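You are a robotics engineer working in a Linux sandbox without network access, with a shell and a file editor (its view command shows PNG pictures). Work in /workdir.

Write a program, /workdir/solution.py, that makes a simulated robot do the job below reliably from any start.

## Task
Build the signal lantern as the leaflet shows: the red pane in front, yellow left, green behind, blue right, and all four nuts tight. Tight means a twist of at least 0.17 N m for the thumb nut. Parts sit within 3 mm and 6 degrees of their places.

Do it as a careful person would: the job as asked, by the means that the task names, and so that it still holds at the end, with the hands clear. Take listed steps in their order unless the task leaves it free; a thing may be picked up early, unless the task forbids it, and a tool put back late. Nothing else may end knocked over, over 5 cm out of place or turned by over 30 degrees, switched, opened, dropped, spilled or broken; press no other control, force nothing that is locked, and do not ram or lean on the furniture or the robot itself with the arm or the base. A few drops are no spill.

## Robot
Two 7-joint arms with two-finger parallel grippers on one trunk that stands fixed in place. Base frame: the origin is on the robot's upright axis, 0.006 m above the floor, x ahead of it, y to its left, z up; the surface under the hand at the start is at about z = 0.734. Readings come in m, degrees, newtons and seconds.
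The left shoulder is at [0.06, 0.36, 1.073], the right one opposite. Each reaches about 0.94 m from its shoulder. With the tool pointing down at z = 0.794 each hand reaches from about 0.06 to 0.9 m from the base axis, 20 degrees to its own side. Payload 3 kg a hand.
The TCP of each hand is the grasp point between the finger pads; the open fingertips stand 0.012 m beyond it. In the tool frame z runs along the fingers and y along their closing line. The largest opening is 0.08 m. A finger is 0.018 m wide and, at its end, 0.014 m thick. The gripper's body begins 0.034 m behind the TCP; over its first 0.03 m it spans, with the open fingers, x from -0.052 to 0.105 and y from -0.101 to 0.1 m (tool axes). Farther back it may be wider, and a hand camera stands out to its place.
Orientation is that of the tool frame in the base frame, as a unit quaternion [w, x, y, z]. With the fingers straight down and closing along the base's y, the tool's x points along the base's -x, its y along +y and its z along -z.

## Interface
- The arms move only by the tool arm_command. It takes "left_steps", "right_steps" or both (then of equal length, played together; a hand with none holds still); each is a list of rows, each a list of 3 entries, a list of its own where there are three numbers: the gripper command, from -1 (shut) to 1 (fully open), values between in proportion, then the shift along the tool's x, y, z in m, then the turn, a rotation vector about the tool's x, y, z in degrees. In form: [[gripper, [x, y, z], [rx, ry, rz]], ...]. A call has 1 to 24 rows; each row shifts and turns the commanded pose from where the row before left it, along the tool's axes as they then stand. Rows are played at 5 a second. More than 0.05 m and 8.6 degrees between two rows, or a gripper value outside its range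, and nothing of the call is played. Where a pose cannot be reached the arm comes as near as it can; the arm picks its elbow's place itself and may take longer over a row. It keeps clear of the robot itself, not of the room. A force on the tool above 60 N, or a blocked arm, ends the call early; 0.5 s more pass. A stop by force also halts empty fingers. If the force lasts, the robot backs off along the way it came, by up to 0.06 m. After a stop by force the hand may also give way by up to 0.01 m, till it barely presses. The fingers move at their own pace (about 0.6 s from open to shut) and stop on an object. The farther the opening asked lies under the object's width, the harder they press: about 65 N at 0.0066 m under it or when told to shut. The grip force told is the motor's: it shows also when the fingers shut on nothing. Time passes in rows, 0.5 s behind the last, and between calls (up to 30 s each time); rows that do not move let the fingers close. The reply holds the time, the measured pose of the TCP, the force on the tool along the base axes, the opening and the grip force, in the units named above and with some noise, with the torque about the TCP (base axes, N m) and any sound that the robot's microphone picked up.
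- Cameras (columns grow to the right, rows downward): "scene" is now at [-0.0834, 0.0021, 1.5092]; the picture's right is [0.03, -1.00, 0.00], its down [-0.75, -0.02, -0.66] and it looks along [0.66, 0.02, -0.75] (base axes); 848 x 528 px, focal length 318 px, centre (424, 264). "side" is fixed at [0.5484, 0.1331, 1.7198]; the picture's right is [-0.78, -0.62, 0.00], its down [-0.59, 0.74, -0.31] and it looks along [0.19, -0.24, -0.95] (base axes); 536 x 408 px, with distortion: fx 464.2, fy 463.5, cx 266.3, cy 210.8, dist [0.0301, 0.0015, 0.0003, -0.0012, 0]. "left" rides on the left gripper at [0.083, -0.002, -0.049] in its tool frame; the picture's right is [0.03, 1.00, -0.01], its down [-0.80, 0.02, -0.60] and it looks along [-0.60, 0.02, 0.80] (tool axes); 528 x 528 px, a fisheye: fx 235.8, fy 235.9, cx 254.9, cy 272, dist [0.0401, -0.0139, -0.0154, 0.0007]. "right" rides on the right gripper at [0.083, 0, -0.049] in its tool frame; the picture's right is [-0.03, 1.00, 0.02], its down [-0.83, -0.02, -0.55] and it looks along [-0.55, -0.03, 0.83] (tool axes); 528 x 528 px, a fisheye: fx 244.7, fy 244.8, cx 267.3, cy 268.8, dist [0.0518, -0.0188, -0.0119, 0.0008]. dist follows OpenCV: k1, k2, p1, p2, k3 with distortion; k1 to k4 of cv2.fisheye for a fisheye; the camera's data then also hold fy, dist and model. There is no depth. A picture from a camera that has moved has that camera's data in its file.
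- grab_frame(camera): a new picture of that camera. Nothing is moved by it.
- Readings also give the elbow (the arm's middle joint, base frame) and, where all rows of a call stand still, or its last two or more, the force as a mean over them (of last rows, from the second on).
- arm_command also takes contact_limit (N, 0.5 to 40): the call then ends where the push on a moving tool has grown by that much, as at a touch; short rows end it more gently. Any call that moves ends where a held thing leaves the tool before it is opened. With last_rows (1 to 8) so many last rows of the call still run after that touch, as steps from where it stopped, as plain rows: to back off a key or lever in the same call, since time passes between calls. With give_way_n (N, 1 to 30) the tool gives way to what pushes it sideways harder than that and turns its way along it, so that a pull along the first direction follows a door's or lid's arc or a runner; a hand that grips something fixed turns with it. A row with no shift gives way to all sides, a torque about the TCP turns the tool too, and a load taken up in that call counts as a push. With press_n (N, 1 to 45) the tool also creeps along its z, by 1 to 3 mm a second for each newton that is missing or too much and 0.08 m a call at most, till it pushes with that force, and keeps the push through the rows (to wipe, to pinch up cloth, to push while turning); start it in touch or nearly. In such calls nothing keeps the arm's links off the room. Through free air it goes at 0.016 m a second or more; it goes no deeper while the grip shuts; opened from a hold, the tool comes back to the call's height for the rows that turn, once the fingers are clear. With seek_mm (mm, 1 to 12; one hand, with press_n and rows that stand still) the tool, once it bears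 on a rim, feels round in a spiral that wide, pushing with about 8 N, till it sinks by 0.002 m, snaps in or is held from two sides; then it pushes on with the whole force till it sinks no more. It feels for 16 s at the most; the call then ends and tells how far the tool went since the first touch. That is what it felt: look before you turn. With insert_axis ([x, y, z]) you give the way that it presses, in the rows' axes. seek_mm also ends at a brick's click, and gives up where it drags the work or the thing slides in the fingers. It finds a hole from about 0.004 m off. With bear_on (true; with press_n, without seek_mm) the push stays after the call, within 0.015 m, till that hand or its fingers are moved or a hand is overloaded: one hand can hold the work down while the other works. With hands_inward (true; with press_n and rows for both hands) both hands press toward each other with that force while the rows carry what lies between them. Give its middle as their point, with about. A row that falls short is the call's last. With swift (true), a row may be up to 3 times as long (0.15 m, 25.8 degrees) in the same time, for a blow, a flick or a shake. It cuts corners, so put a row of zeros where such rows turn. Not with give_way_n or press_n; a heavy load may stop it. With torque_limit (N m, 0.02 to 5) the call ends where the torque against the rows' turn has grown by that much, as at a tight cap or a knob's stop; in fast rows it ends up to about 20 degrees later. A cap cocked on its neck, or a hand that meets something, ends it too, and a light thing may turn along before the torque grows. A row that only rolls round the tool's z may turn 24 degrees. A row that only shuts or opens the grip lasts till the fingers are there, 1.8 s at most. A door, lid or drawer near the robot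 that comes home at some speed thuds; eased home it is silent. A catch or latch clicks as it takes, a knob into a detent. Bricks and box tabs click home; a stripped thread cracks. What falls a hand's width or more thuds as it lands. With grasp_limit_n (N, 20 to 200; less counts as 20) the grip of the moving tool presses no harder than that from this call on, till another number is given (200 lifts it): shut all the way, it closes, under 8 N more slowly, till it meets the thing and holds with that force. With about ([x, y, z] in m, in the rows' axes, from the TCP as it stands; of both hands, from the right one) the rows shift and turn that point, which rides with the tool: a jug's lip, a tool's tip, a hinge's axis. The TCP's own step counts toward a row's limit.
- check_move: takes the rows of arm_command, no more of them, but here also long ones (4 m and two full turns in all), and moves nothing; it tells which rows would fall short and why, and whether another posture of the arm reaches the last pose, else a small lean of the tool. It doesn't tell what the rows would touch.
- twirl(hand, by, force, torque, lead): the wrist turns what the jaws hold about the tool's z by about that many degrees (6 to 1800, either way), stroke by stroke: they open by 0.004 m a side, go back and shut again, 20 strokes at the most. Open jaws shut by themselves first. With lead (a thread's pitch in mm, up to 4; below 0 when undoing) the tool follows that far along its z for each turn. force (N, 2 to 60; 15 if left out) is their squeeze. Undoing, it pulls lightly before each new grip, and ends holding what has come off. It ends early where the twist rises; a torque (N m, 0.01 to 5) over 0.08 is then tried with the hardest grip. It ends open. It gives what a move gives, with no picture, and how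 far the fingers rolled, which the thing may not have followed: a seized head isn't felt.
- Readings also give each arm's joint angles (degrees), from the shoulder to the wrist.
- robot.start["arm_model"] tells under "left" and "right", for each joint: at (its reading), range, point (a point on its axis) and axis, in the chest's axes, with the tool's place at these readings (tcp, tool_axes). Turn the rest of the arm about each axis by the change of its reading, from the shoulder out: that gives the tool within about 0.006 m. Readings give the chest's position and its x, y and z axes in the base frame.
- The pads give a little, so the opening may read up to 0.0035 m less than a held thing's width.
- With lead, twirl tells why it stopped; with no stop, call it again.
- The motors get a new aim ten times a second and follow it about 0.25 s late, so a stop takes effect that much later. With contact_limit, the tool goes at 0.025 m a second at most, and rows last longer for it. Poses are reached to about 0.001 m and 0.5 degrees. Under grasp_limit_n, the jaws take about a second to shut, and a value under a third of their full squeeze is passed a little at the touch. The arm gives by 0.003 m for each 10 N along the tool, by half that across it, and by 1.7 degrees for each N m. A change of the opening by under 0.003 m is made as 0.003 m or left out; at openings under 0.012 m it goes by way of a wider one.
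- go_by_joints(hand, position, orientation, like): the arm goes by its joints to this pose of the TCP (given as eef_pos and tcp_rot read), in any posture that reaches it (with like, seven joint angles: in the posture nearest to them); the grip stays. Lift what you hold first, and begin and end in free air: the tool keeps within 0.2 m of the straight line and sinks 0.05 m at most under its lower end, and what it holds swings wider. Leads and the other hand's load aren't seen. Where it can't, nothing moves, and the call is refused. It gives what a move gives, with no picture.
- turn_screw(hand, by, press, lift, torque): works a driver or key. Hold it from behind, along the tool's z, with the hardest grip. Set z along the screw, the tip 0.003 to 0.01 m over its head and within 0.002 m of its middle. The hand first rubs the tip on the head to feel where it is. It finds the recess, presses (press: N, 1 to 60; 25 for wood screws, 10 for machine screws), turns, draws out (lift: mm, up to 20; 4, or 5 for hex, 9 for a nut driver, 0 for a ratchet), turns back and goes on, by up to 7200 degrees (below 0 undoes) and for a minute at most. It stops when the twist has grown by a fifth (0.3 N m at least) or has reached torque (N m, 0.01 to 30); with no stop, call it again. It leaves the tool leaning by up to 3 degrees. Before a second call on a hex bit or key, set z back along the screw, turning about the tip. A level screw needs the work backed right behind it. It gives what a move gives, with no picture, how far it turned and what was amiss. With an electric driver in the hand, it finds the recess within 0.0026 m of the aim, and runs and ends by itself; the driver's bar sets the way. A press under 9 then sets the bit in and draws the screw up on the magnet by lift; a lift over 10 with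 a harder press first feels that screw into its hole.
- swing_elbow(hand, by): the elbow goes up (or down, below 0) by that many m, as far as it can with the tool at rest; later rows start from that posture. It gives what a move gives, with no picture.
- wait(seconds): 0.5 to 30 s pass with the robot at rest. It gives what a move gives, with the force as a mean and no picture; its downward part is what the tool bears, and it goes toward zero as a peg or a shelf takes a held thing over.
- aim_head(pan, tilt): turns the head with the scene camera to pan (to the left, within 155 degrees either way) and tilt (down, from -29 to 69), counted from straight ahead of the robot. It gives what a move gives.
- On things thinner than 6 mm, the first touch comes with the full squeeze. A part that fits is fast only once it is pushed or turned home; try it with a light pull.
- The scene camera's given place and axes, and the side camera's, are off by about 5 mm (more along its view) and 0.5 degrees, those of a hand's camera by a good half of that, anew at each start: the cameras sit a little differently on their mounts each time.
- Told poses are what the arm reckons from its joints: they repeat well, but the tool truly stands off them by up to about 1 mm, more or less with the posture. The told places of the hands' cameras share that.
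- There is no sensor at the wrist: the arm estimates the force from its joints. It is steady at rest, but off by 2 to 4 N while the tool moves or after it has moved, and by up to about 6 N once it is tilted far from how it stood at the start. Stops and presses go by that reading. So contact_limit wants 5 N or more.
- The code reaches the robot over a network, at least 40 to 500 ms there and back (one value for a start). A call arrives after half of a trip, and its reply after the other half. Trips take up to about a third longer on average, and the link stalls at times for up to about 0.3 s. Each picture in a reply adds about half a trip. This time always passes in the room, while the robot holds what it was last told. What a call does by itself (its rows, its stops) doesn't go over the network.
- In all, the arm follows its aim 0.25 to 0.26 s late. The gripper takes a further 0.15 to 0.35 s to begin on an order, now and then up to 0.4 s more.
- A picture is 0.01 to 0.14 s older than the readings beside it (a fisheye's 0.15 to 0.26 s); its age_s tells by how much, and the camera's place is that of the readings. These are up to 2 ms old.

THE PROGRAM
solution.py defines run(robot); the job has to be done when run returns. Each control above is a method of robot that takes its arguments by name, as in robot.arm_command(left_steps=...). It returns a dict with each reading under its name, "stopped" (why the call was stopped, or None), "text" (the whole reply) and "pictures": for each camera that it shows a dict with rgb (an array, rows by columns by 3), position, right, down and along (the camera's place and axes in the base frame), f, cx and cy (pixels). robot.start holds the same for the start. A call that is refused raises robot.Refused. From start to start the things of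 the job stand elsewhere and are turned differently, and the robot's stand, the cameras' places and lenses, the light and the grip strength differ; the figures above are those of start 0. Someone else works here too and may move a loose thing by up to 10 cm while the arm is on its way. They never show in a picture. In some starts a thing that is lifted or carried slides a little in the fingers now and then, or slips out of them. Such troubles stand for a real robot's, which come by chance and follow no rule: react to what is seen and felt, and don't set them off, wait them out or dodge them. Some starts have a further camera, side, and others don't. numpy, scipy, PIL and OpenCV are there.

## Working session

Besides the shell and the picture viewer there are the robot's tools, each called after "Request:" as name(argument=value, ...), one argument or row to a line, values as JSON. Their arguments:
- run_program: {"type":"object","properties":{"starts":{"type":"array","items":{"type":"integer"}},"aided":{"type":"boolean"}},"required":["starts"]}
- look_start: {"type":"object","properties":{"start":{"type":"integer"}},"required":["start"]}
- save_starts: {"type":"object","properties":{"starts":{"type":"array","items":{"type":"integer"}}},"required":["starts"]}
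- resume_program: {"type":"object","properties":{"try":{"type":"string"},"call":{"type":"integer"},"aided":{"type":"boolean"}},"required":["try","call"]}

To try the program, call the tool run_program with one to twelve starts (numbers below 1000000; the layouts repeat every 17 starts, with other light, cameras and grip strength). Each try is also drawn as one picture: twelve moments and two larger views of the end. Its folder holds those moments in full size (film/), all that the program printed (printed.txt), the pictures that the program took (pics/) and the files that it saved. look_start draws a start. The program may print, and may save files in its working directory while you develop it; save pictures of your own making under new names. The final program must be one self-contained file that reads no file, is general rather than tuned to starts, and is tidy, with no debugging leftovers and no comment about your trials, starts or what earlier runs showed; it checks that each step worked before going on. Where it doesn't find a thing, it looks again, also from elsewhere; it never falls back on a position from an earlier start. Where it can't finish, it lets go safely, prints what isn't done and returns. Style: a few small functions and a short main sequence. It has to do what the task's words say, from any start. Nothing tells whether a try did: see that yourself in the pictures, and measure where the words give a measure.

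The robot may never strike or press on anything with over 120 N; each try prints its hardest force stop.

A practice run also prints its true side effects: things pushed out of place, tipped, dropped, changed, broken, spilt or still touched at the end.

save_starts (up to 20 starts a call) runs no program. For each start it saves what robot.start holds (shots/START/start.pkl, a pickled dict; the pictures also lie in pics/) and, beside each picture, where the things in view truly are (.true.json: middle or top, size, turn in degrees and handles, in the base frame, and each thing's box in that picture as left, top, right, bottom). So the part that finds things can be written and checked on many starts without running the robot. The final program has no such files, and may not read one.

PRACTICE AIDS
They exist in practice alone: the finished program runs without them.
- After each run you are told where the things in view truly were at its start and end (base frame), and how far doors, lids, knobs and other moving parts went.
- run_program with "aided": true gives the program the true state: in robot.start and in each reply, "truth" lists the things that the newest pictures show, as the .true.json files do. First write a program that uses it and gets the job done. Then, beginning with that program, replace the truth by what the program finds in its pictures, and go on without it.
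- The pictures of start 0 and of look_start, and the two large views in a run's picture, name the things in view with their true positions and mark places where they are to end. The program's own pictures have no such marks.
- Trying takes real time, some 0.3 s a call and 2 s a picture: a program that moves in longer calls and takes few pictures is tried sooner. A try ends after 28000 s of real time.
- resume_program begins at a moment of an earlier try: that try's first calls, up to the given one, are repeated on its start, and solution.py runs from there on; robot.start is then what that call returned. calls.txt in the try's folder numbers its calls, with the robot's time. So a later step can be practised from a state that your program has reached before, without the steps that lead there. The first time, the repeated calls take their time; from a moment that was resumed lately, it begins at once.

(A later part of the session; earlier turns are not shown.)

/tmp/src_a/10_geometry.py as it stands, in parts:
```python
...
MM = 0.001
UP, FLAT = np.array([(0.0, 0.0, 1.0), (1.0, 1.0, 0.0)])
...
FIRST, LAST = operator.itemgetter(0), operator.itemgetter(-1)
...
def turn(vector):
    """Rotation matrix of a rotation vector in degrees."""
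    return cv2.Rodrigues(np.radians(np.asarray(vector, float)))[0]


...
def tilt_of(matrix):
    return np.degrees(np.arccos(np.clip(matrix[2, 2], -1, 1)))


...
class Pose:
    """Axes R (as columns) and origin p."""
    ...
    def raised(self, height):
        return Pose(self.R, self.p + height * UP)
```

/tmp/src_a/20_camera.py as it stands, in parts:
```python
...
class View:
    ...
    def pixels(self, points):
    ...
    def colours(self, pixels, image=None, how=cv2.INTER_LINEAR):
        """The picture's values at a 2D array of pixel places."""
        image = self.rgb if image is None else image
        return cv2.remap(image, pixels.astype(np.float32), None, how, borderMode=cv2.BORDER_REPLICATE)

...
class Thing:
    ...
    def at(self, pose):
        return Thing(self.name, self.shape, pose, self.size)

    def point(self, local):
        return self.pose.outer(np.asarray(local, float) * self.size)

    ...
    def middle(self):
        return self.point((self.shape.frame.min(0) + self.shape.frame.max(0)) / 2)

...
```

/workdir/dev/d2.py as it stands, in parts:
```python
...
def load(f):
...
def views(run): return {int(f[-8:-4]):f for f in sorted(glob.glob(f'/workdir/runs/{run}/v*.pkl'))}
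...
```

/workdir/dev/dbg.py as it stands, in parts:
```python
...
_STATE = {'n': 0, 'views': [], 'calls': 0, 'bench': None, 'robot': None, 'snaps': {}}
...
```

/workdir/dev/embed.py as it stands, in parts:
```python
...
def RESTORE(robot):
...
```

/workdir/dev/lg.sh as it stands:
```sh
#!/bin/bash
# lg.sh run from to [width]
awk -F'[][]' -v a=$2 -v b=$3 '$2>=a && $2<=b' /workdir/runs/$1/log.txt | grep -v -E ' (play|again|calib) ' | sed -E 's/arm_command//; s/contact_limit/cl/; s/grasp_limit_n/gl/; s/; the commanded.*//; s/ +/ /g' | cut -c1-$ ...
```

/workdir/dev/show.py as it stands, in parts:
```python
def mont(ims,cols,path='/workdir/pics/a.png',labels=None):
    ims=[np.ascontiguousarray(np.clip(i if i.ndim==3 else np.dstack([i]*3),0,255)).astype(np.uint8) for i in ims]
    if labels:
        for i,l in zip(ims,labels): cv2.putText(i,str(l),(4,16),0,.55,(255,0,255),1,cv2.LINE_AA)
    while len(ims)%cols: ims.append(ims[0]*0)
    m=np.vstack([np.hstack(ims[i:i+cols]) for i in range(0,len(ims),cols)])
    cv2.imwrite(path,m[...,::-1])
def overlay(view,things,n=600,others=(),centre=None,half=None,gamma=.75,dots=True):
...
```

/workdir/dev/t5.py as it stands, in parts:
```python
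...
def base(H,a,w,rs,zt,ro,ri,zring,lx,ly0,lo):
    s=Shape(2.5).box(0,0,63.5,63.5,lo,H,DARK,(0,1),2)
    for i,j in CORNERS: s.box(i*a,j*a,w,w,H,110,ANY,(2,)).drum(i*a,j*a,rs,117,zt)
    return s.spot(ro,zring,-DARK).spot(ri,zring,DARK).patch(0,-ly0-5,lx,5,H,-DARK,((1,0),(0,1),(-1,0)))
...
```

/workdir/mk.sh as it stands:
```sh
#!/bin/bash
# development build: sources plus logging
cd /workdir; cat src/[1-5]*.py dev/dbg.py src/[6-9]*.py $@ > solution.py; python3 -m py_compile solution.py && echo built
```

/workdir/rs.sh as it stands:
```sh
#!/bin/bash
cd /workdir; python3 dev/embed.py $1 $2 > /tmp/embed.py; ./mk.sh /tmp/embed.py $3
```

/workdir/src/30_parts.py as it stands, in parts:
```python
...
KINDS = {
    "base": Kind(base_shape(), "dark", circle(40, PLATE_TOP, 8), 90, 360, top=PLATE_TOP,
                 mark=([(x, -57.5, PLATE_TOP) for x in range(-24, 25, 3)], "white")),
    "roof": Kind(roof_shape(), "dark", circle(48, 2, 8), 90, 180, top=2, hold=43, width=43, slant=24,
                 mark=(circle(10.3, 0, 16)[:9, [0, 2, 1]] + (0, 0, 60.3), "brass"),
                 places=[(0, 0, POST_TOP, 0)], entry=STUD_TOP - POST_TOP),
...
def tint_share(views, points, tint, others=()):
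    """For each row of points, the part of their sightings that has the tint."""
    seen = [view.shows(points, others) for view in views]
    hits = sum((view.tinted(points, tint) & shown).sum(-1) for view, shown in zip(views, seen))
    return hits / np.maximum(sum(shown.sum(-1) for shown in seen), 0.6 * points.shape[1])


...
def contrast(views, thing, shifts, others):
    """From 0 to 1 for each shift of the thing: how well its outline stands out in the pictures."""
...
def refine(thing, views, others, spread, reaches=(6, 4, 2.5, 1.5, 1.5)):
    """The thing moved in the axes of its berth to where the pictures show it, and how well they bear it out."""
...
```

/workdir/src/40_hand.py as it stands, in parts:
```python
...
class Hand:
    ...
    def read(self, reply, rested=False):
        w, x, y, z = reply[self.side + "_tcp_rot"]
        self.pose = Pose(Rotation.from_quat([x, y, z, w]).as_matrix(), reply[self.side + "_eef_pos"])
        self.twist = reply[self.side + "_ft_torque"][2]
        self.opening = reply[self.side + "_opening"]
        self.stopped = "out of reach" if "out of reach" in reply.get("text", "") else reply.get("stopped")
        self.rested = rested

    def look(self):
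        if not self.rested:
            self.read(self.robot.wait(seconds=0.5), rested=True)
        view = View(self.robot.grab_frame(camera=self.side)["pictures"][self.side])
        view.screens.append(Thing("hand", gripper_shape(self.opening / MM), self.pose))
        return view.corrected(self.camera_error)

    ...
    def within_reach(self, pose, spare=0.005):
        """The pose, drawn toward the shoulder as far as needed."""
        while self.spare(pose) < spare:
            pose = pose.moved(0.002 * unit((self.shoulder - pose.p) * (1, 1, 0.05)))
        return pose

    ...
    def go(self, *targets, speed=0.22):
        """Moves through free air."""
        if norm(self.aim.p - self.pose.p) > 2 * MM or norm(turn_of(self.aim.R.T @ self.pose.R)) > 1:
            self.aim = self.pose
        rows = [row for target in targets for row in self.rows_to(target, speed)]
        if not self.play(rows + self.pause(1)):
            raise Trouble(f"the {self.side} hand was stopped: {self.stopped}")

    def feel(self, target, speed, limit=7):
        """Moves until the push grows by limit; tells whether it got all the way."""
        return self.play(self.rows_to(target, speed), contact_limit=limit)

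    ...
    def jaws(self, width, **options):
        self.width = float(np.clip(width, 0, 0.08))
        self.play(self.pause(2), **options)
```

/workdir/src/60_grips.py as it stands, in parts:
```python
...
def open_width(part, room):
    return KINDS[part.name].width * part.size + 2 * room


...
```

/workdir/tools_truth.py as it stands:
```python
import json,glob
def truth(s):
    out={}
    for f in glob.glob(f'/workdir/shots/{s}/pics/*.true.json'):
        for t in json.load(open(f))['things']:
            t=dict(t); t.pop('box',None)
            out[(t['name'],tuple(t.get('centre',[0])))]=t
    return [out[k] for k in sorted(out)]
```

View /workdir/runs/023_start208/film.png

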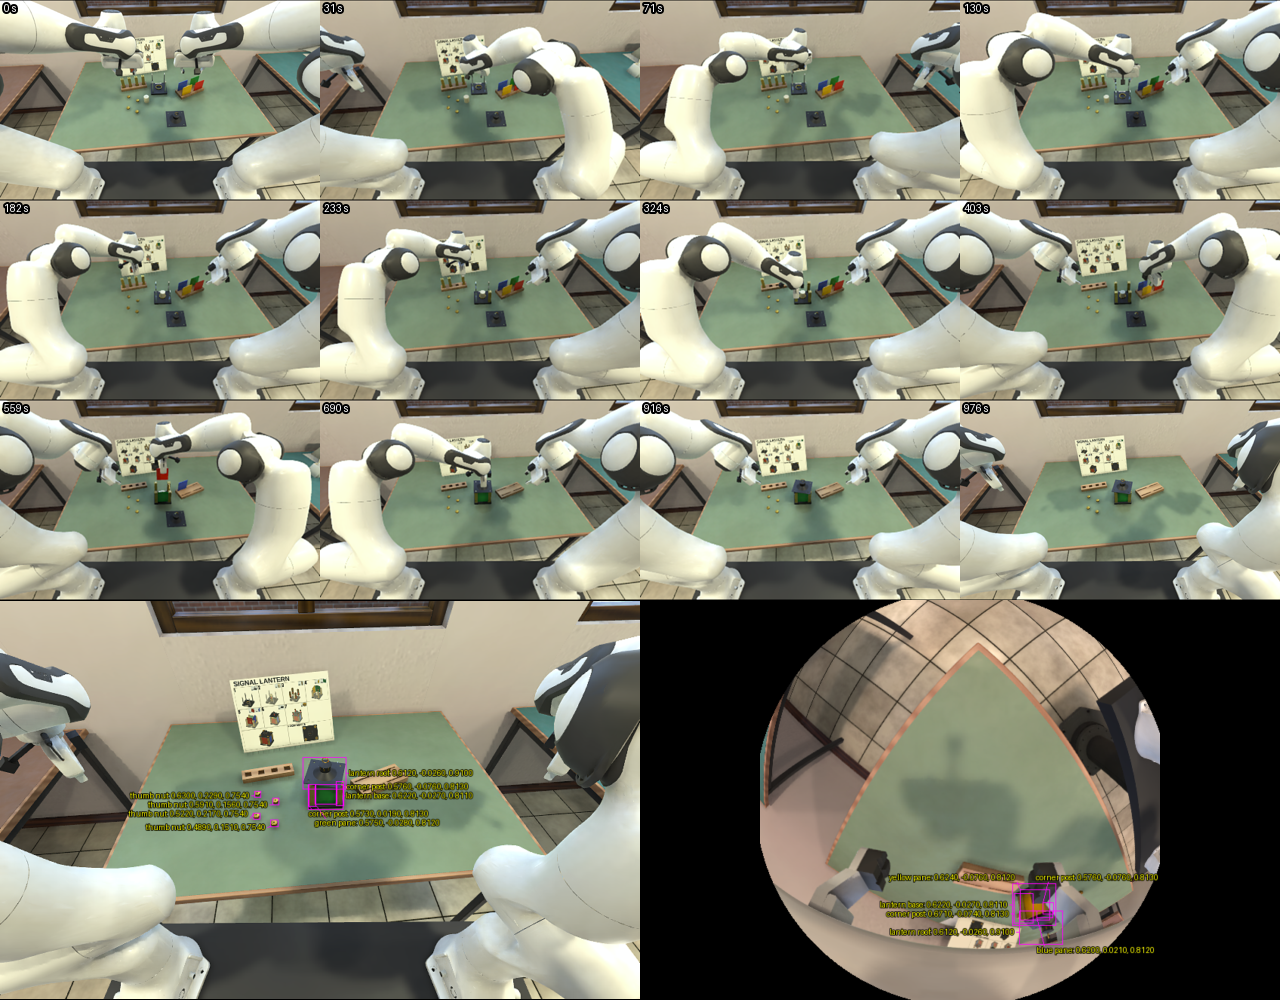

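```bash
cd /workdir && sed -n 412,431p runs/023_start208/calls.txt | cut -c1-200; cat dev/show.py | head -40; cat > /tmp/v.py <<'E'
exec(open('/workdir/dev/d2.py').read())
V=views('023_start208'); ks=[k for k in V if 411<=k<=430]; print(ks)
ims=[]
for k in ks:
    v=load(V[k]); ims.append(overlay(v,[t for t in v.things if t.name=='roof'],640,centre=v.base.point(120*UP),half=200,gamma=1))
mont(ims,2,labels=[str(k) for k in ks])
E
python3 /tmp/v.py
```

```text
412 679.0 s wait
413 679.1 s grab_frame
414 679.2 s grab_frame
415 683.3 s arm_command
416 684.5 s arm_command
417 685.6 s arm_command
418 686.8 s arm_command
419 687.9 s arm_command
420 689.9 s arm_command
421 690.6 s arm_command
422 692.8 s arm_command
423 695.0 s arm_command
424 696.8 s arm_command
425 697.9 s arm_command
426 698.9 s arm_command
427 700.0 s wait
428 700.0 s grab_frame
429 700.1 s grab_frame
430 701.6 s arm_command
431 703.2 s arm_command
def mont(ims,cols,path='/workdir/pics/a.png',labels=None):
    ims=[np.ascontiguousarray(np.clip(i if i.ndim==3 else np.dstack([i]*3),0,255)).astype(np.uint8) for i in ims]
    if labels:
        for i,l in zip(ims,labels): cv2.putText(i,str(l),(4,16),0,.55,(255,0,255),1,cv2.LINE_AA)
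    while len(ims)%cols: ims.append(ims[0]*0)
    m=np.vstack([np.hstack(ims[i:i+cols]) for i in range(0,len(ims),cols)])
    cv2.imwrite(path,m[...,::-1])
def overlay(view,things,n=600,others=(),centre=None,half=None,gamma=.75,dots=True):
    pts=[];good=[]
    for t in things:
        e=Edges(view,t,[o for o in [*things,*others] if o is not t],2.5); pts.append(view.pixels(t.point(e.local))); good.append((e.strength>6)&(np.abs(e.offset)<1))
    pts=np.vstack(pts) if pts else np.zeros((0,2)); good=np.concatenate(good) if good else []
    if centre is None: c=(pts.min(0)+pts.max(0))/2 if len(pts) else np.array([264,264.])
    else: c=view.pixels(np.array(centre,float)) if len(centre)==3 else np.array(centre,float)
    if half is None: half=(pts.max(0)-pts.min(0)).max()/2+10 if len(pts) else 264
    k=n/2/half; M=np.array([[k,0,n/2-k*c[0]],[0,k,n/2-k*c[1]]])
    im=np.ascontiguousarray((255*(np.clip(cv2.warpAffine(view.rgb,M,(n,n),flags=cv2.INTER_CUBIC),0,255)/255)**gamma).astype(np.uint8))
    if dots:
      for q,g in zip(pts,good):
        q=((q-c)*k+n/2)*16; cv2.circle(im,(int(q[0]),int(q[1])),16,(0,255,255) if g else (255,0,255),-1,cv2.LINE_AA,4)
    return im
def ortho(view,c,half,res,yaw=0):
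    g=np.arange(-half,half+1e-9,res); R=about_z(yaw)
    X=np.array(c)+g[None,:,None]*R[:,0]-g[:,None,None]*R[:,1]
    return view.colours(view.pixels(X),how=cv2.INTER_CUBIC)
def fit_shape(sightings, spread, reaches=(5,3,2,1.5,1.5), start=None):
    """like fit, but the shape may depend on x"""
    spread=np.asarray(spread,float); x=np.zeros(len(spread)) if start is None else np.array(start,float)
    for reach in reaches:
        S=sightings(x); edges=[Edges(*s,reach) for s in S]; idx=[]; eyes=[]; cnt=[]
        for e,(v,t,_) in zip(edges,S):
            eye=t.local(v.pose.p); loc=t.shape.outline(eye)[0]; eyes.append(eye); cnt.append(len(loc))
            idx.append(np.array([np.argmin(((loc-q)**2).sum(1)) for q in e.local],int))
        def misses(val):
            out=[]
            for e,(v,t,_),i,eye,c in zip(edges,sightings(val),idx,eyes,cnt):
                loc=t.shape.outline(eye)[0]; assert len(loc)==c
                out.append(((v.pixels(t.point(loc[i]))-e.found)*e.normal).sum(1))
            return np.concatenate(out)
        now=misses(x); J=np.column_stack([(misses(x+1e-6*s)-now)/1e-6 for s in np.diag(spread)])
[413, 414, 428, 429]
```

View /workdir/pics/a.png

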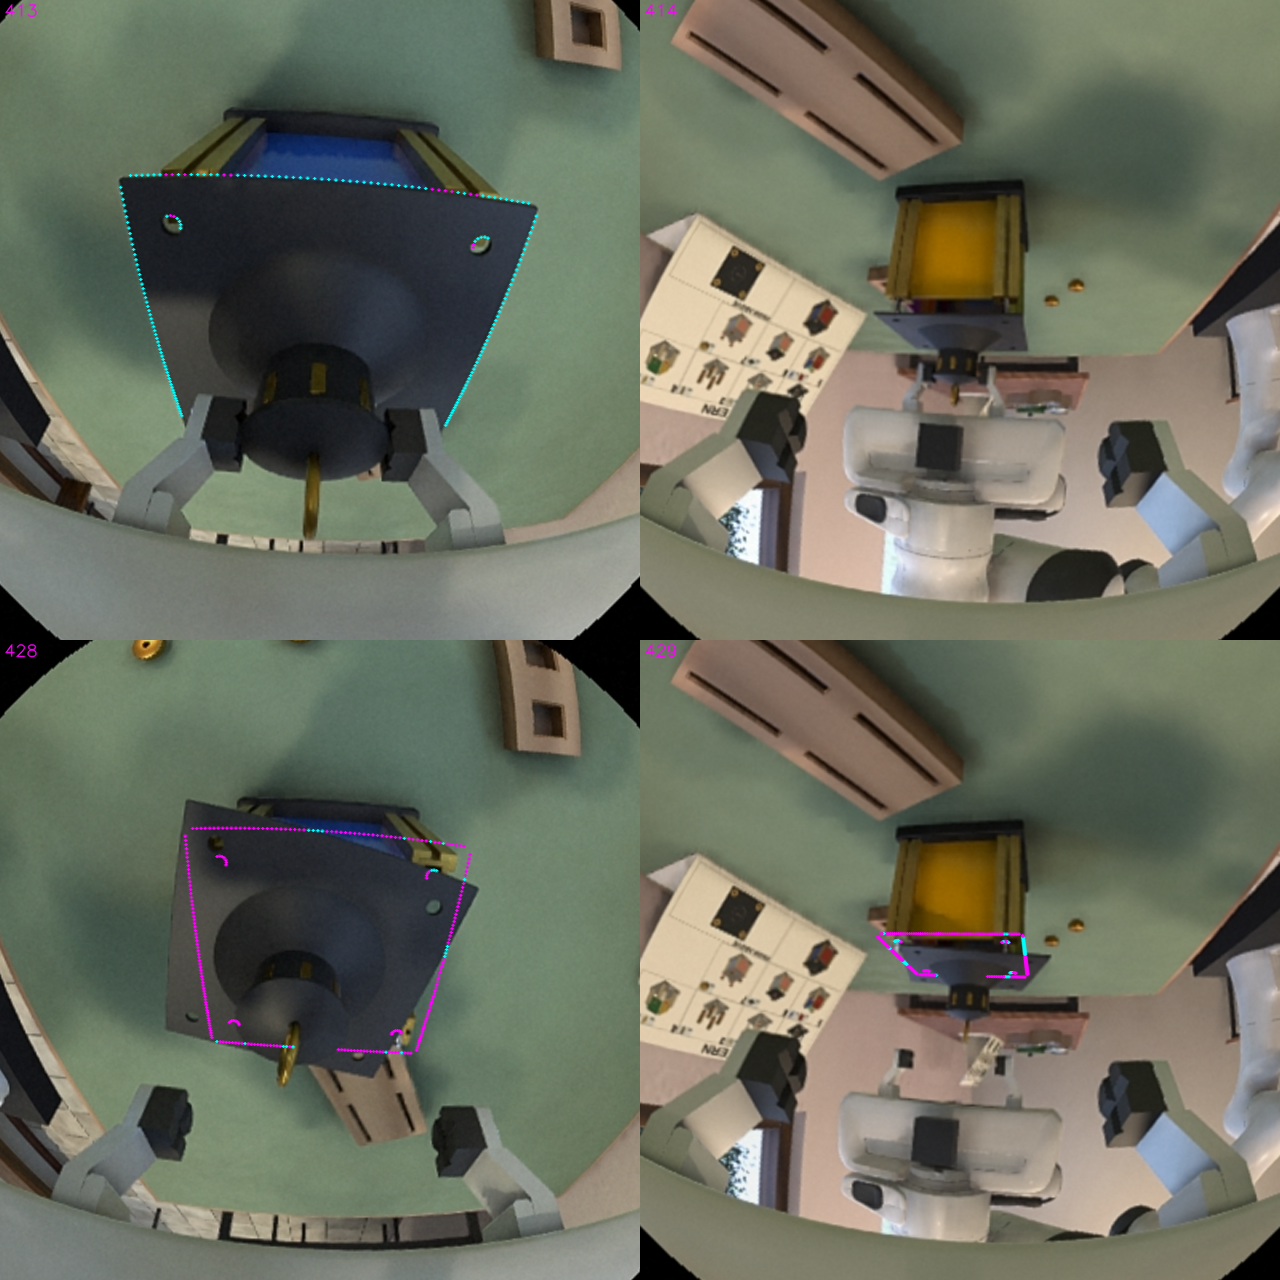

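```bash
cd /workdir && cat dev/embed.py | head -30; cat > /tmp/x.py <<'E'
def run(robot):
    bench = RESTORE(robot); hand = bench.hands[0]; part = hand.held
    def see(tag):
        bench.look(hand); bench.look(bench.hands[1])
        print(tag, (hand.pose.p * 1000).round(1), hand.opening, [(t['centre'], t['yaw'], t['tilt']) for t in _STATE['truth'] if 'roof' in t['name']][:1])
    see('seated')
    hand.aim = hand.pose.raised(-0.0048)
    hand.jaws(open_width(part, 4 * MM)); hand.held = None
    see('open')
    for k in range(4):
        hand.feel(hand.aim.raised(0.00625), 0.025, 10); see('up')
    hand.go(hand.within_reach(hand.aim.raised(0.03)), speed=0.1); see('up30')
    hand.width = 0.08
    hand.go(hand.aim.raised(0.01), speed=0.1); see('wide')
E
./rs.sh 023_start208 414 /tmp/x.py
```

```text
import sys,pickle,base64,glob
run,call=sys.argv[1],int(sys.argv[2])
f=max(f for f in glob.glob(f'/workdir/runs/{run}/v*.pkl') if int(f[-8:-4])<=call)
r=pickle.load(open(f,'rb'))
for k in ('pic','png','truth'): r.pop(k)
print('_REC=%r'%base64.b64encode(pickle.dumps(r)))
print('''
def RESTORE(robot):
    import base64
    r=pickle.loads(base64.b64decode(_REC)); s=r['size']; robot=_Spy(robot)
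    mk=lambda n,p:Thing(n.strip(),KINDS[n.strip()].shape,Pose(*p),s)
    b=Bench.__new__(Bench); b.level,b.size=r['level'],s; b.base=r['base'] and mk('base',r['base'])
    b.loose,b.fitted=([mk(*x) for x in r[k]] for k in ('loose','fitted')); b.fixed=[Thing('leaflet',Shape(),Pose(*p)) for p,_ in r['fixed']]; b.fixed[0].shape.boxes=r['fixed'][0][1]; b.tight=[]
    b.rim=ConvexHull(r['rim']); b.hands=[]
    b.__dict__.update(r.get('more',{}))
    now=robot.wait(seconds=0.5)
    for side,h in zip(('left','right'),r['hands']):
        H=Hand.__new__(Hand); H.robot,H.side,H.sign=robot,side,1 if side=='left' else -1
        H.shoulder=np.array([.06,.36*H.sign,1.073]); H.read(now); H.aim=H.pose; H.width=h['width']
        H.camera_error=Pose(*h['error']); H.camera=h['camera']; H.held=h['held'] and mk(*h['held']); b.hands.append(H)
    _STATE['bench']=b
    return b
''')
built
```

Request:
resume_program(
  try="023_start208",
  call=422,
  aided=true,
)

```text
start 208: the program ran to its end; ended at 713 s after 33 calls; force stops 0; side effects: none; picture: runs/024_start208/film.png
truly, at the start (base frame, m): lantern base middle [0.719, 0.0, 0.811], turned 94.0 degrees; lantern candle middle [0.591, 0.09, 0.773], turned 145.0 degrees; corner post middle [0.723, 0.277, 0.803], turned 104.0 degrees; corner post middle [0.735, 0.226, 0.803], turned 104.0 degrees; corner post middle [0.748, 0.175, 0.803], turned -76.0 degrees; corner post middle [0.76, 0.124, 0.803], turned 104.0 degrees; blue pane middle [0.695, -0.182, 0.802], turned 117.0 degrees; red pane middle [0.694, -0.307, 0.802], turned -63.0 degrees; green pane middle [0.745, -0.281, 0.802], turned 117.0 degrees; yellow pane middle [0.644, -0.208, 0.802], turned -63.0 degrees; lantern roof middle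 [0.434, -0.113, 0.783], turned -88.0 degrees; thumb nut middle [0.591, 0.156, 0.754], turned -82.0 degrees; thumb nut middle [0.63, 0.229, 0.754], turned -61.0 degrees; thumb nut middle [0.489, 0.151, 0.754], turned -86.0 degrees; thumb nut middle [0.522, 0.217, 0.754], turned -87.0 degrees; pane rack middle [0.695, -0.244, 0.76], turned -63.0 degrees
truly, at the end (base frame, m): lantern base middle [0.623, -0.027, 0.811], turned 92.0 degrees; lantern candle middle [0.623, -0.028, 0.789], turned 132.0 degrees; corner post middle [0.669, 0.022, 0.813], turned 92.0 degrees; corner post middle [0.573, 0.019, 0.813], turned 92.0 degrees; corner post middle [0.576, -0.076, 0.813], turned -93.0 degrees; corner post middle [0.671, -0.074, 0.813], turned 92.0 degrees; blue pane middle [0.62, 0.021, 0.812], turned 2.0 degrees; green pane middle [0.575, -0.028, 0.812], turned 92.0 degrees; yellow pane middle [0.624, -0.076, 0.812], turned -178.0 degrees; lantern roof middle [0.621, -0.027, 0.898], turned -88.0 degrees; thumb nut middle [0.591, 0.156, 0.754], turned -82.0 degrees; thumb nut middle [0.63, 0.229, 0.754], turned -61.0 degrees; thumb nut middle [0.489, 0.151, 0.754], turned -86.0 degrees; thumb nut middle [0.522, 0.217, 0.754], turned -87.0 degrees; pane rack middle [0.695, -0.244, 0.76], turned -63.0 degrees; post rack middle [0.742, 0.2, 0.759], turned -76.0 degrees
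seated [623.5 -27.1 906.7] 0.0426 [([0.623, -0.028, 0.898], -88.0, 0)]
open [624.9 -26.7 906.7] 0.0502 [([0.621, -0.027, 0.899], -88.0, 0)]
up [622.9 -26.8 908.5] 0.0505 [([0.621, -0.027, 0.898], -88.0, 0)]
up [622.8 -27.  914.4] 0.0505 [([0.621, -0.027, 0.898], -88.0, 0)]
up [622.8 -27.1 920.5] 0.0505 [([0.621, -0.027, 0.898], -88.0, 0)]
up [622.5 -26.9 926.9] 0.0505 [([0.621, -0.027, 0.898], -88.0, 0)]
up30 [622.6 -27.2 956.9] 0.0505 [([0.621, -0.027, 0.898], -88.0, 0)]
wide [623.  -27.5 967. ] 0.08 [([0.621, -0.027, 0.898], -88.0, 0)]
```

```bash
cd /workdir && cat runs/024_start208/log.txt | cut -c1-170; cat > /tmp/v.py <<'E'
exec(open('/workdir/dev/d2.py').read())
V=views('024_start208'); ks=list(V)[:8]; print(ks)
ims=[]
for k in ks[0::2]+ks[1::2]:
    v=load(V[k]); ims.append(overlay(v,[],400,centre=v.base.point(160*UP),half=110 if v.rec['side']=='left' else 45,gamma=.7))
mont(ims,4)
E
python3 /tmp/v.py
```

```text
[10]    . arm_command left {'contact_limit': 10} p [623.7 -27.  907.5] F [ 3.1 -1.7 -0.6] T [ 0.28 -0.06 -0.18] w 0.0502 0.1 
[14]    . arm_command left {'contact_limit': 10} p [622.9 -26.9 914.4] F [ 0.7 -1.6 -0.1] T [ 0.23 -0.07 -0.02] w 0.0505 0.1 
[18]    . arm_command left {'contact_limit': 10} p [622.8 -27.  920.7] F [ 0.7 -0.6 -0.5] T [ 0.09  0.03 -0.14] w 0.0505 0.1 
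[22]    . arm_command left {'contact_limit': 10} p [622.6 -26.9 927.1] F [ 1.  -0.6  0.5] T [ 0.1   0.11 -0.16] w 0.0505 0.0 
[3, 5, 8, 9, 12, 13, 16, 17]
```

View /workdir/pics/a.png

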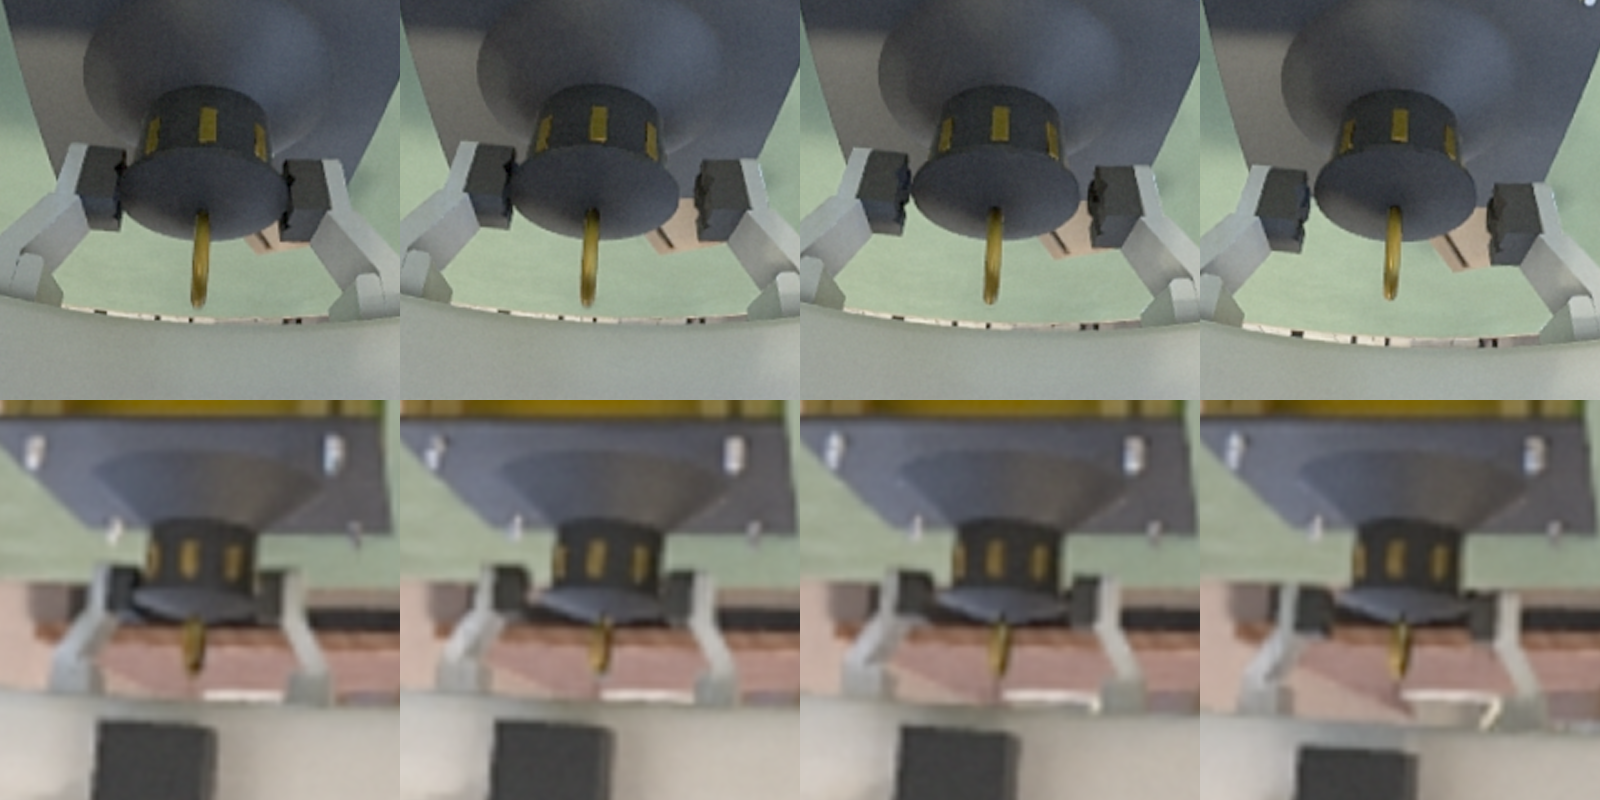

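```bash
cd /workdir; ls -la pics/a.png; for r in 023_start206 023_start207 023_start212 023_start215 023_start219 019_start7 019_start23 019_start27; do echo $r; grep -B1 -A3 "home? roof" runs/$r/log.txt | grep -v -E "sight|base " | uniq | sed -E 's/arm_command//; s/contact_limit/cl/; s/ +/ /g' | cut -c1-150 | tail -3; done
```

```text
-rw-r--r-- 1 agent agent 1262834 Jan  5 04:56 pics/a.png
023_start206
[483] . right {'cl': 7} p [510.3 35.3 899.6] F [-0.8 0.9 0.2] T [ 0. -0.23 0.37] w 0.0415 36.4 stopped in row 5 (right hand): TOUCH
[483] home? roof [-0.396 -0.347 0.498]
[485] . right {'cl': 10} p [511. 35.6 925.2] F [-0.8 -1.9 -0.2] T [ 0.21 -0.11 0.06] w 0.0495 0.0 
023_start207
[406] . right {'cl': 7} p [638.8 -9.2 892.5] F [-0.3 -0.7 -1.6] T [ 0.11 0.11 -0.01] w 0.0432 33.4 stopped in row 8 (right hand): TOUCH
[406] home? roof [0.121 0.137 0.151]
[408] . right {'cl': 10} p [638.6 -9.2 917.6] F [ 0. 0.9 -1.9] T [-0.1 -0.02 -0.2 ] w 0.0512 0.0 
023_start212
[591] . left {'cl': 7} p [646.1 -8.5 908.8] F [-2.4 0.7 5.1] T [-0.18 0.01 0.24] w 0.0433 38.8 
[591] home? roof [ 0.376 -0.286 0.049]
[593] . left {'cl': 10} p [646.3 -8.3 931.7] F [-1.5 0.7 0.9] T [-0.31 -0.03 -0.09] w 0.0513 0.1 
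023_start215
[526] . left {'cl': 7} p [633.1 11.2 895.2] F [-1. -0.7 6.1] T [ 0.11 -0.07 -0.02] w 0.043 32.8 
[526] home? roof [ 0.076 -0.448 0.232]
[528] . left {'cl': 10} p [633.4 11.1 917. ] F [-1.6 0.5 -2.7] T [ 0.16 -0.09 -0.09] w 0.051 0.2 
023_start219
[400] . left {'cl': 7} p [551.8 3.7 898.3] F [ 1.5 -1.8 -0.5] T [0.16 0.06 0.04] w 0.042 35.8 stopped in row 8 (left hand): TOUCH
[400] home? roof [0.077 0.663 0.563]
[402] . left {'cl': 10} p [551.7 2.9 923.3] F [ 1.7 -0.9 -1.3] T [ 0.08 0.14 -0.01] w 0.0501 0.0 
019_start7
[440] . right {'cl': 7} p [484.7 24.8 893.6] F [-0.4 1.4 2.4] T [-0.3 -0.23 0.02] w 0.0427 31.8 stopped in row 8 (right hand): TOUCH
[440] home? roof [0.552 0.551 0.554]
[442] . right {'cl': 10} p [484.7 24.1 918.7] F [0.3 0.4 0.4] T [ 0.01 0.07 -0.09] w 0.0516 0.0 
019_start23
[516] . left {'cl': 7} p [ 452.8 -201.2 904.4] F [-0.6 -0.5 -0.1] T [-0.02 0.03 -0.01] w 0.0452 31.6 stopped in row 8 (left hand): TOUCH
[516] home? roof [ 0.733 -0.567 0.26 ]
[518] . left {'cl': 10} p [ 452.4 -201.5 929.7] F [-1.3 -0.4 -2. ] T [ 0.03 -0.2 0.03] w 0.0543 0.0 
019_start27
[428] . right {'cl': 7} p [576.4 17.5 907.5] F [0.2 2.2 0.3] T [-0.13 -0.01 -0.01] w 0.043 38.4 stopped in row 8 (right hand): TOUCH
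[428] home? roof [0.108 0.696 0.039]
[430] . right {'cl': 10} p [575.9 17.1 932.9] F [-0.4 2.8 -1.3] T [-0.21 -0.04 -0.03] w 0.0511 0.1 
```

```bash
cd /workdir && for n in candle post yellow green red blue roof nut; do echo -n "$n: "; cat runs/023*/log.txt runs/019*/log.txt | grep "fitted? $n" | awk '{printf "%.2f\n",$4}' | sort | tr '\n' ' '; echo; done; echo; for r in 206 215; do echo == $r; grep -n -B6 -A1 TROUBLE runs/023_start$r/log.txt | grep -v -E "play|base  " | sed -E 's/arm_command//; s/contact_limit/cl/; s/ +/ /g' | cut -c1-150; done
```

```text
candle: 0.86 0.87 0.89 0.91 0.92 0.93 0.94 0.94 0.94 
post: 0.06 0.08 0.08 0.10 0.10 0.12 0.14 0.77 0.80 0.80 0.80 0.81 0.82 0.83 0.83 0.84 0.84 0.85 0.86 0.87 0.87 0.88 0.88 0.88 0.88 0.88 0.88 0.89 0.89 0.89 0.90 0.90 0.91 0.91 0.91 0.91 0.92 0.92 0.92 0.92 0.92 0.93 0.94 0.94 0.95 0.95 0.95 0.95 0.95 0.95 
yellow: 0.46 0.54 0.61 0.68 0.70 0.73 0.75 0.81 0.86 
green: 0.19 0.19 0.45 0.46 0.50 0.55 0.62 0.64 0.83 0.84 0.88 
red: 0.19 0.19 0.54 0.57 0.58 0.71 0.77 0.77 0.78 0.80 0.80 0.82 0.82 0.83 0.97 
blue: 0.03 0.23 0.23 0.63 0.78 0.79 0.85 0.87 0.90 0.91 0.91 0.93 0.94 
roof: 0.36 0.36 0.77 0.77 0.79 0.79 0.82 0.82 0.83 0.84 0.86 0.87 
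nut: 0.72 0.74 0.77 0.79 0.79 0.80 0.81 0.82 0.82 0.83 0.83 0.83 0.85 0.85 0.86 0.86 0.86 0.86 0.87 0.88 0.88 0.88 0.89 0.89 0.89 0.92 0.93 0.94 0.94 0.95 0.96 0.96 

== 206
170-[239] plan yellow 3.6 0 -> 0 0.014
171-[239] take yellow right 20 3.0 0.0343 lean 3.0 0.0
172-[243] spot yellow 0.7677 [-3.237 -2.266 0. ] 
173-[243] cand yellow 0.52 [ 0.751 -0.024 0.8 ] 91 
174-[243] cand yellow 0.51 [ 0.754 -0.026 0.8 ] 91 
175-[243] cand yellow 0.51 [ 0.752 -0.03 0.8 ] 91 
176:[243] TROUBLE the yellow is no longer where it was
177-[246] . right {'cl': 30} p [725.2 -14.6 982.7] F [-0.4 -0.8 0.3] T [ 0.09 -0.17 0.15] w 0.08 0.0 
178-[273] spot base 0.8134 [ 0.525 -0.053 0. ] 
179-[273] fitted? post 0.8201 [ 0.315 -0.812 0. ] [0] 
180-[273] again [('roof', 0.99), ('yellow', 0.91), ('green', 0.98), ('red', 0.96), ('blue', 0.92), ('pane rack', 0.86), ('post rack', 1.0), ('nut', 0.
181-[273] plan yellow 2.7 0 -> 0 0.014
182-[273] take yellow right 20 3.0 0.0347 lean 3.0 0.0
183-[277] spot yellow 0.7664 [-4.441 -0.471 0. ] 
184:[277] TROUBLE the yellow is no longer where it was
185-[280] . right {'cl': 30} p [727.7 -16.8 982.9] F [-0.5 0.6 -0.1] T [ 0.06 -0.09 0.11] w 0.08 0.0 
== 215
257-[345] take blue right 55 0.0 0.1146 lean 0.0 0.0
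258-[348] spot blue 0.8212 [-0.835 0.101 0. ] 
259-[355] . right {'cl': 8} p [ 740.4 -242.4 831.1] F [ 0.6 -1.4 -0.7] T [ 0.28 0.07 -0.12] w 0.049 0.1 
260-[356] . right {'grasp_limit_n': 40} p [ 740.4 -242.4 831.2] F [ 0.4 -1.6 -0.7] T [ 0.27 0.08 -0.12] w 0.0029 32.8 
261-[358] . right {'cl': 40} p [ 740.1 -242.2 859.9] F [ 0.1 -1.1 0.1] T [ 0.09 0.18 -0.29] w 0.0029 32.5 
262-[359] . right {} p [ 739.8 -242.5 947.2] F [-0.9 -1.6 0.3] T [ 0.1 0.17 -0.14] w 0.0 25.2 stopped in row 4 (right hand): the held thing left the t
263:[359] TROUBLE the right hand was stopped: stopped in row 4 (right hand): the held thing left the tool; the commanded pose is now the measured one
264-[362] . right {'cl': 30} p [ 739.4 -242.5 980.8] F [-0.3 -0.9 0.2] T [ 0.1 0.04 -0.22] w 0.0 25.4 
--
267-[389] fitted? blue 0.0298 [ 0.129 -0.886 0. ] [0] 
268-[389] again [('roof', 0.98), ('pane rack', 0.91), ('post rack', 0.96), ('nut', 0.94), ('nut', 0.94), ('nut', 0.92), ('nut', 0.8)]
269-[389] cand blue 0.93 [ 0.741 -0.243 0.791] 110 
270-[389] plan blue 0.5 0 -> 0 0.015
271-[389] take blue right 55 0.0 0.1147 lean 0.0 0.0
272-[393] spot blue 0.7953 [-0.644 0.101 0. ] 
273:[393] TROUBLE the blue is no longer where it was
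274-[396] . right {'cl': 30} p [ 708.2 -255.6 979.3] F [-0.2 -1.8 -0.7] T [ 0.23 -0.01 -0.04] w 0.0798 0.1 
275-[423] spot base 0.6324 [ 0.067 -0.782 0. ] 
276-[423] fitted? red 0.766 [-0.805 -0.198 0. ] [0] 
277-[423] again [('roof', 0.99), ('pane rack', 0.95), ('post rack', 0.74), ('nut', 0.81), ('nut', 0.83), ('nut', 0.84), ('nut', 0.88), ('blue', 0.92)]
278-[423] plan blue 0.5 0 -> 0 0.015
279-[423] take blue right 56 0.0 0.1132 lean 0.0 0.0
280-[427] spot blue 0.7409 [-1.471 -0.115 0. ] 
281:[427] TROUBLE the blue is no longer where it was
282-[430] . right {'cl': 30} p [ 709.5 -254.9 980.5] F [ 0. -0.7 -0.6] T [ 0.07 0.03 -0.2 ] w 0.0798 0.1 
--
343-[533] plan nut 2.1 0 -> 0 0.124
344-[533] plan nut 1.0 0 -> 0 0.124
345-[533] plan nut 1.0 0 -> 0 0.124
346-[533] plan nut 1.0 0 -> 0 0.124
347-[533] take nut left 3 0.0 0.2559 lean 0.0 0.0
348-[536] spot nut -0.0 [0.005 0.001 0. ] 
349:[536] TROUBLE the nut is no longer where it was
350-[538] . left {'cl': 30} p [597. 328.5 927.2] F [-2. -0.7 -1.5] T [ 0.1 -0.18 -0.09] w 0.08 0.1 
```

```bash
cd /workdir; dev/lg.sh 023_start206 305 330 150 | head -14; cat > /tmp/v.py <<'E'
exec(open('/workdir/dev/d2.py').read())
ims=[]
for run,k,name in [('023_start206',243,'yellow'),('023_start206',277,'yellow'),('023_start215',393,'blue'),('023_start215',427,'blue')]:
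    v=load(views(run)[k]); part=next(t for t in v.loose if t.name==name); others=[t for t in v.things if t is not part]; kind=KINDS[name]
    seen,b=max((refine(part.at(part.pose@Pose(turn((l,0,0)))),[v],others,(4,4,0,2,0,5)) for l in (0,-6,6)),key=LAST)
    core=np.vstack([seen.point(kind.core+(x,0,0)) for x in kind.sides]); t=v.colours(v.pixels(core[None]),v.tones)[0].mean(0)
    print(k,b,tint_share([v],core[None],kind.tint,others),contrast([v],seen,np.zeros((1,3)),others),tilt_of(seen.pose.R),'g r b',t[1],t[0]-t[1],t[2]-t[1])
    ims.append(overlay(v,[seen],400,others,centre=part.middle(),half=130,gamma=.8))
mont(ims,4)
E
python3 /tmp/v.py
```

```text
[307] spot base 0.8321 [-0.097 -0.03 0. ] 
[307] fitted? post 0.8282 [ 0.188 -0.761 0. ] [0] 
[307] plan yellow 1.7 0 -> 0 0.014
[307] take yellow right 20 0.0 0.0249 lean 0.0 0.0
[311] spot yellow 0.768 [-0.835 -0.098 0. ] 
[311] cand yellow 0.77 [ 0.761 -0.017 0.8 ] 91 
[321] . right {'cl': 8} p [761.8 -17. 838.5] F [-0.3 -1.3 0.9] T [ 0.27 -0.14 0.37] w 0.049 0.1 
[322] . right {'gl': 40} p [761.9 -17. 838.6] F [-0.2 -1.3 0.9] T [ 0.26 -0.14 0.37] w 0.0028 51.7 
[324] . right {'cl': 40} p [761.5 -16.8 867. ] F [-0.1 -0.2 0.3] T [0.09 0.02 0.06] w 0.0028 51.2 
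[329] slide 0.7106 0.7106 [ 0.655 -0.276 0.639] [-0.289 -0.248 -0.255]
[329] sight [ 0.55 -0. -0.3 -0.03 -0.16 -0.06 0.47 -0.5 0.05 -0.24 0.28 -0.92 0.27] 0.7 [0.65 0.91 0.73 0.78 0.73 0.62 0.82 0.39 0.85 0.7 0.82 0.51]
[329] base | held 
243 0.9852268857874084 [0.11] [0.99] 0.7229473483506038 g r b -0.05864705 0.36015058 -0.38416266
277 0.9829446257281551 [0.11] [0.99] 0.34395922025299347 g r b -0.1129671 0.36940202 -0.35452268
393 0.9363033810167462 [0.33] [0.98] 3.0615853707667373 g r b -0.45022166 0.21828108 0.5166279
427 0.8307326212841776 [0.33] [0.97] 3.9299348880188165 g r b -0.40890786 0.24033788 0.4961317
```

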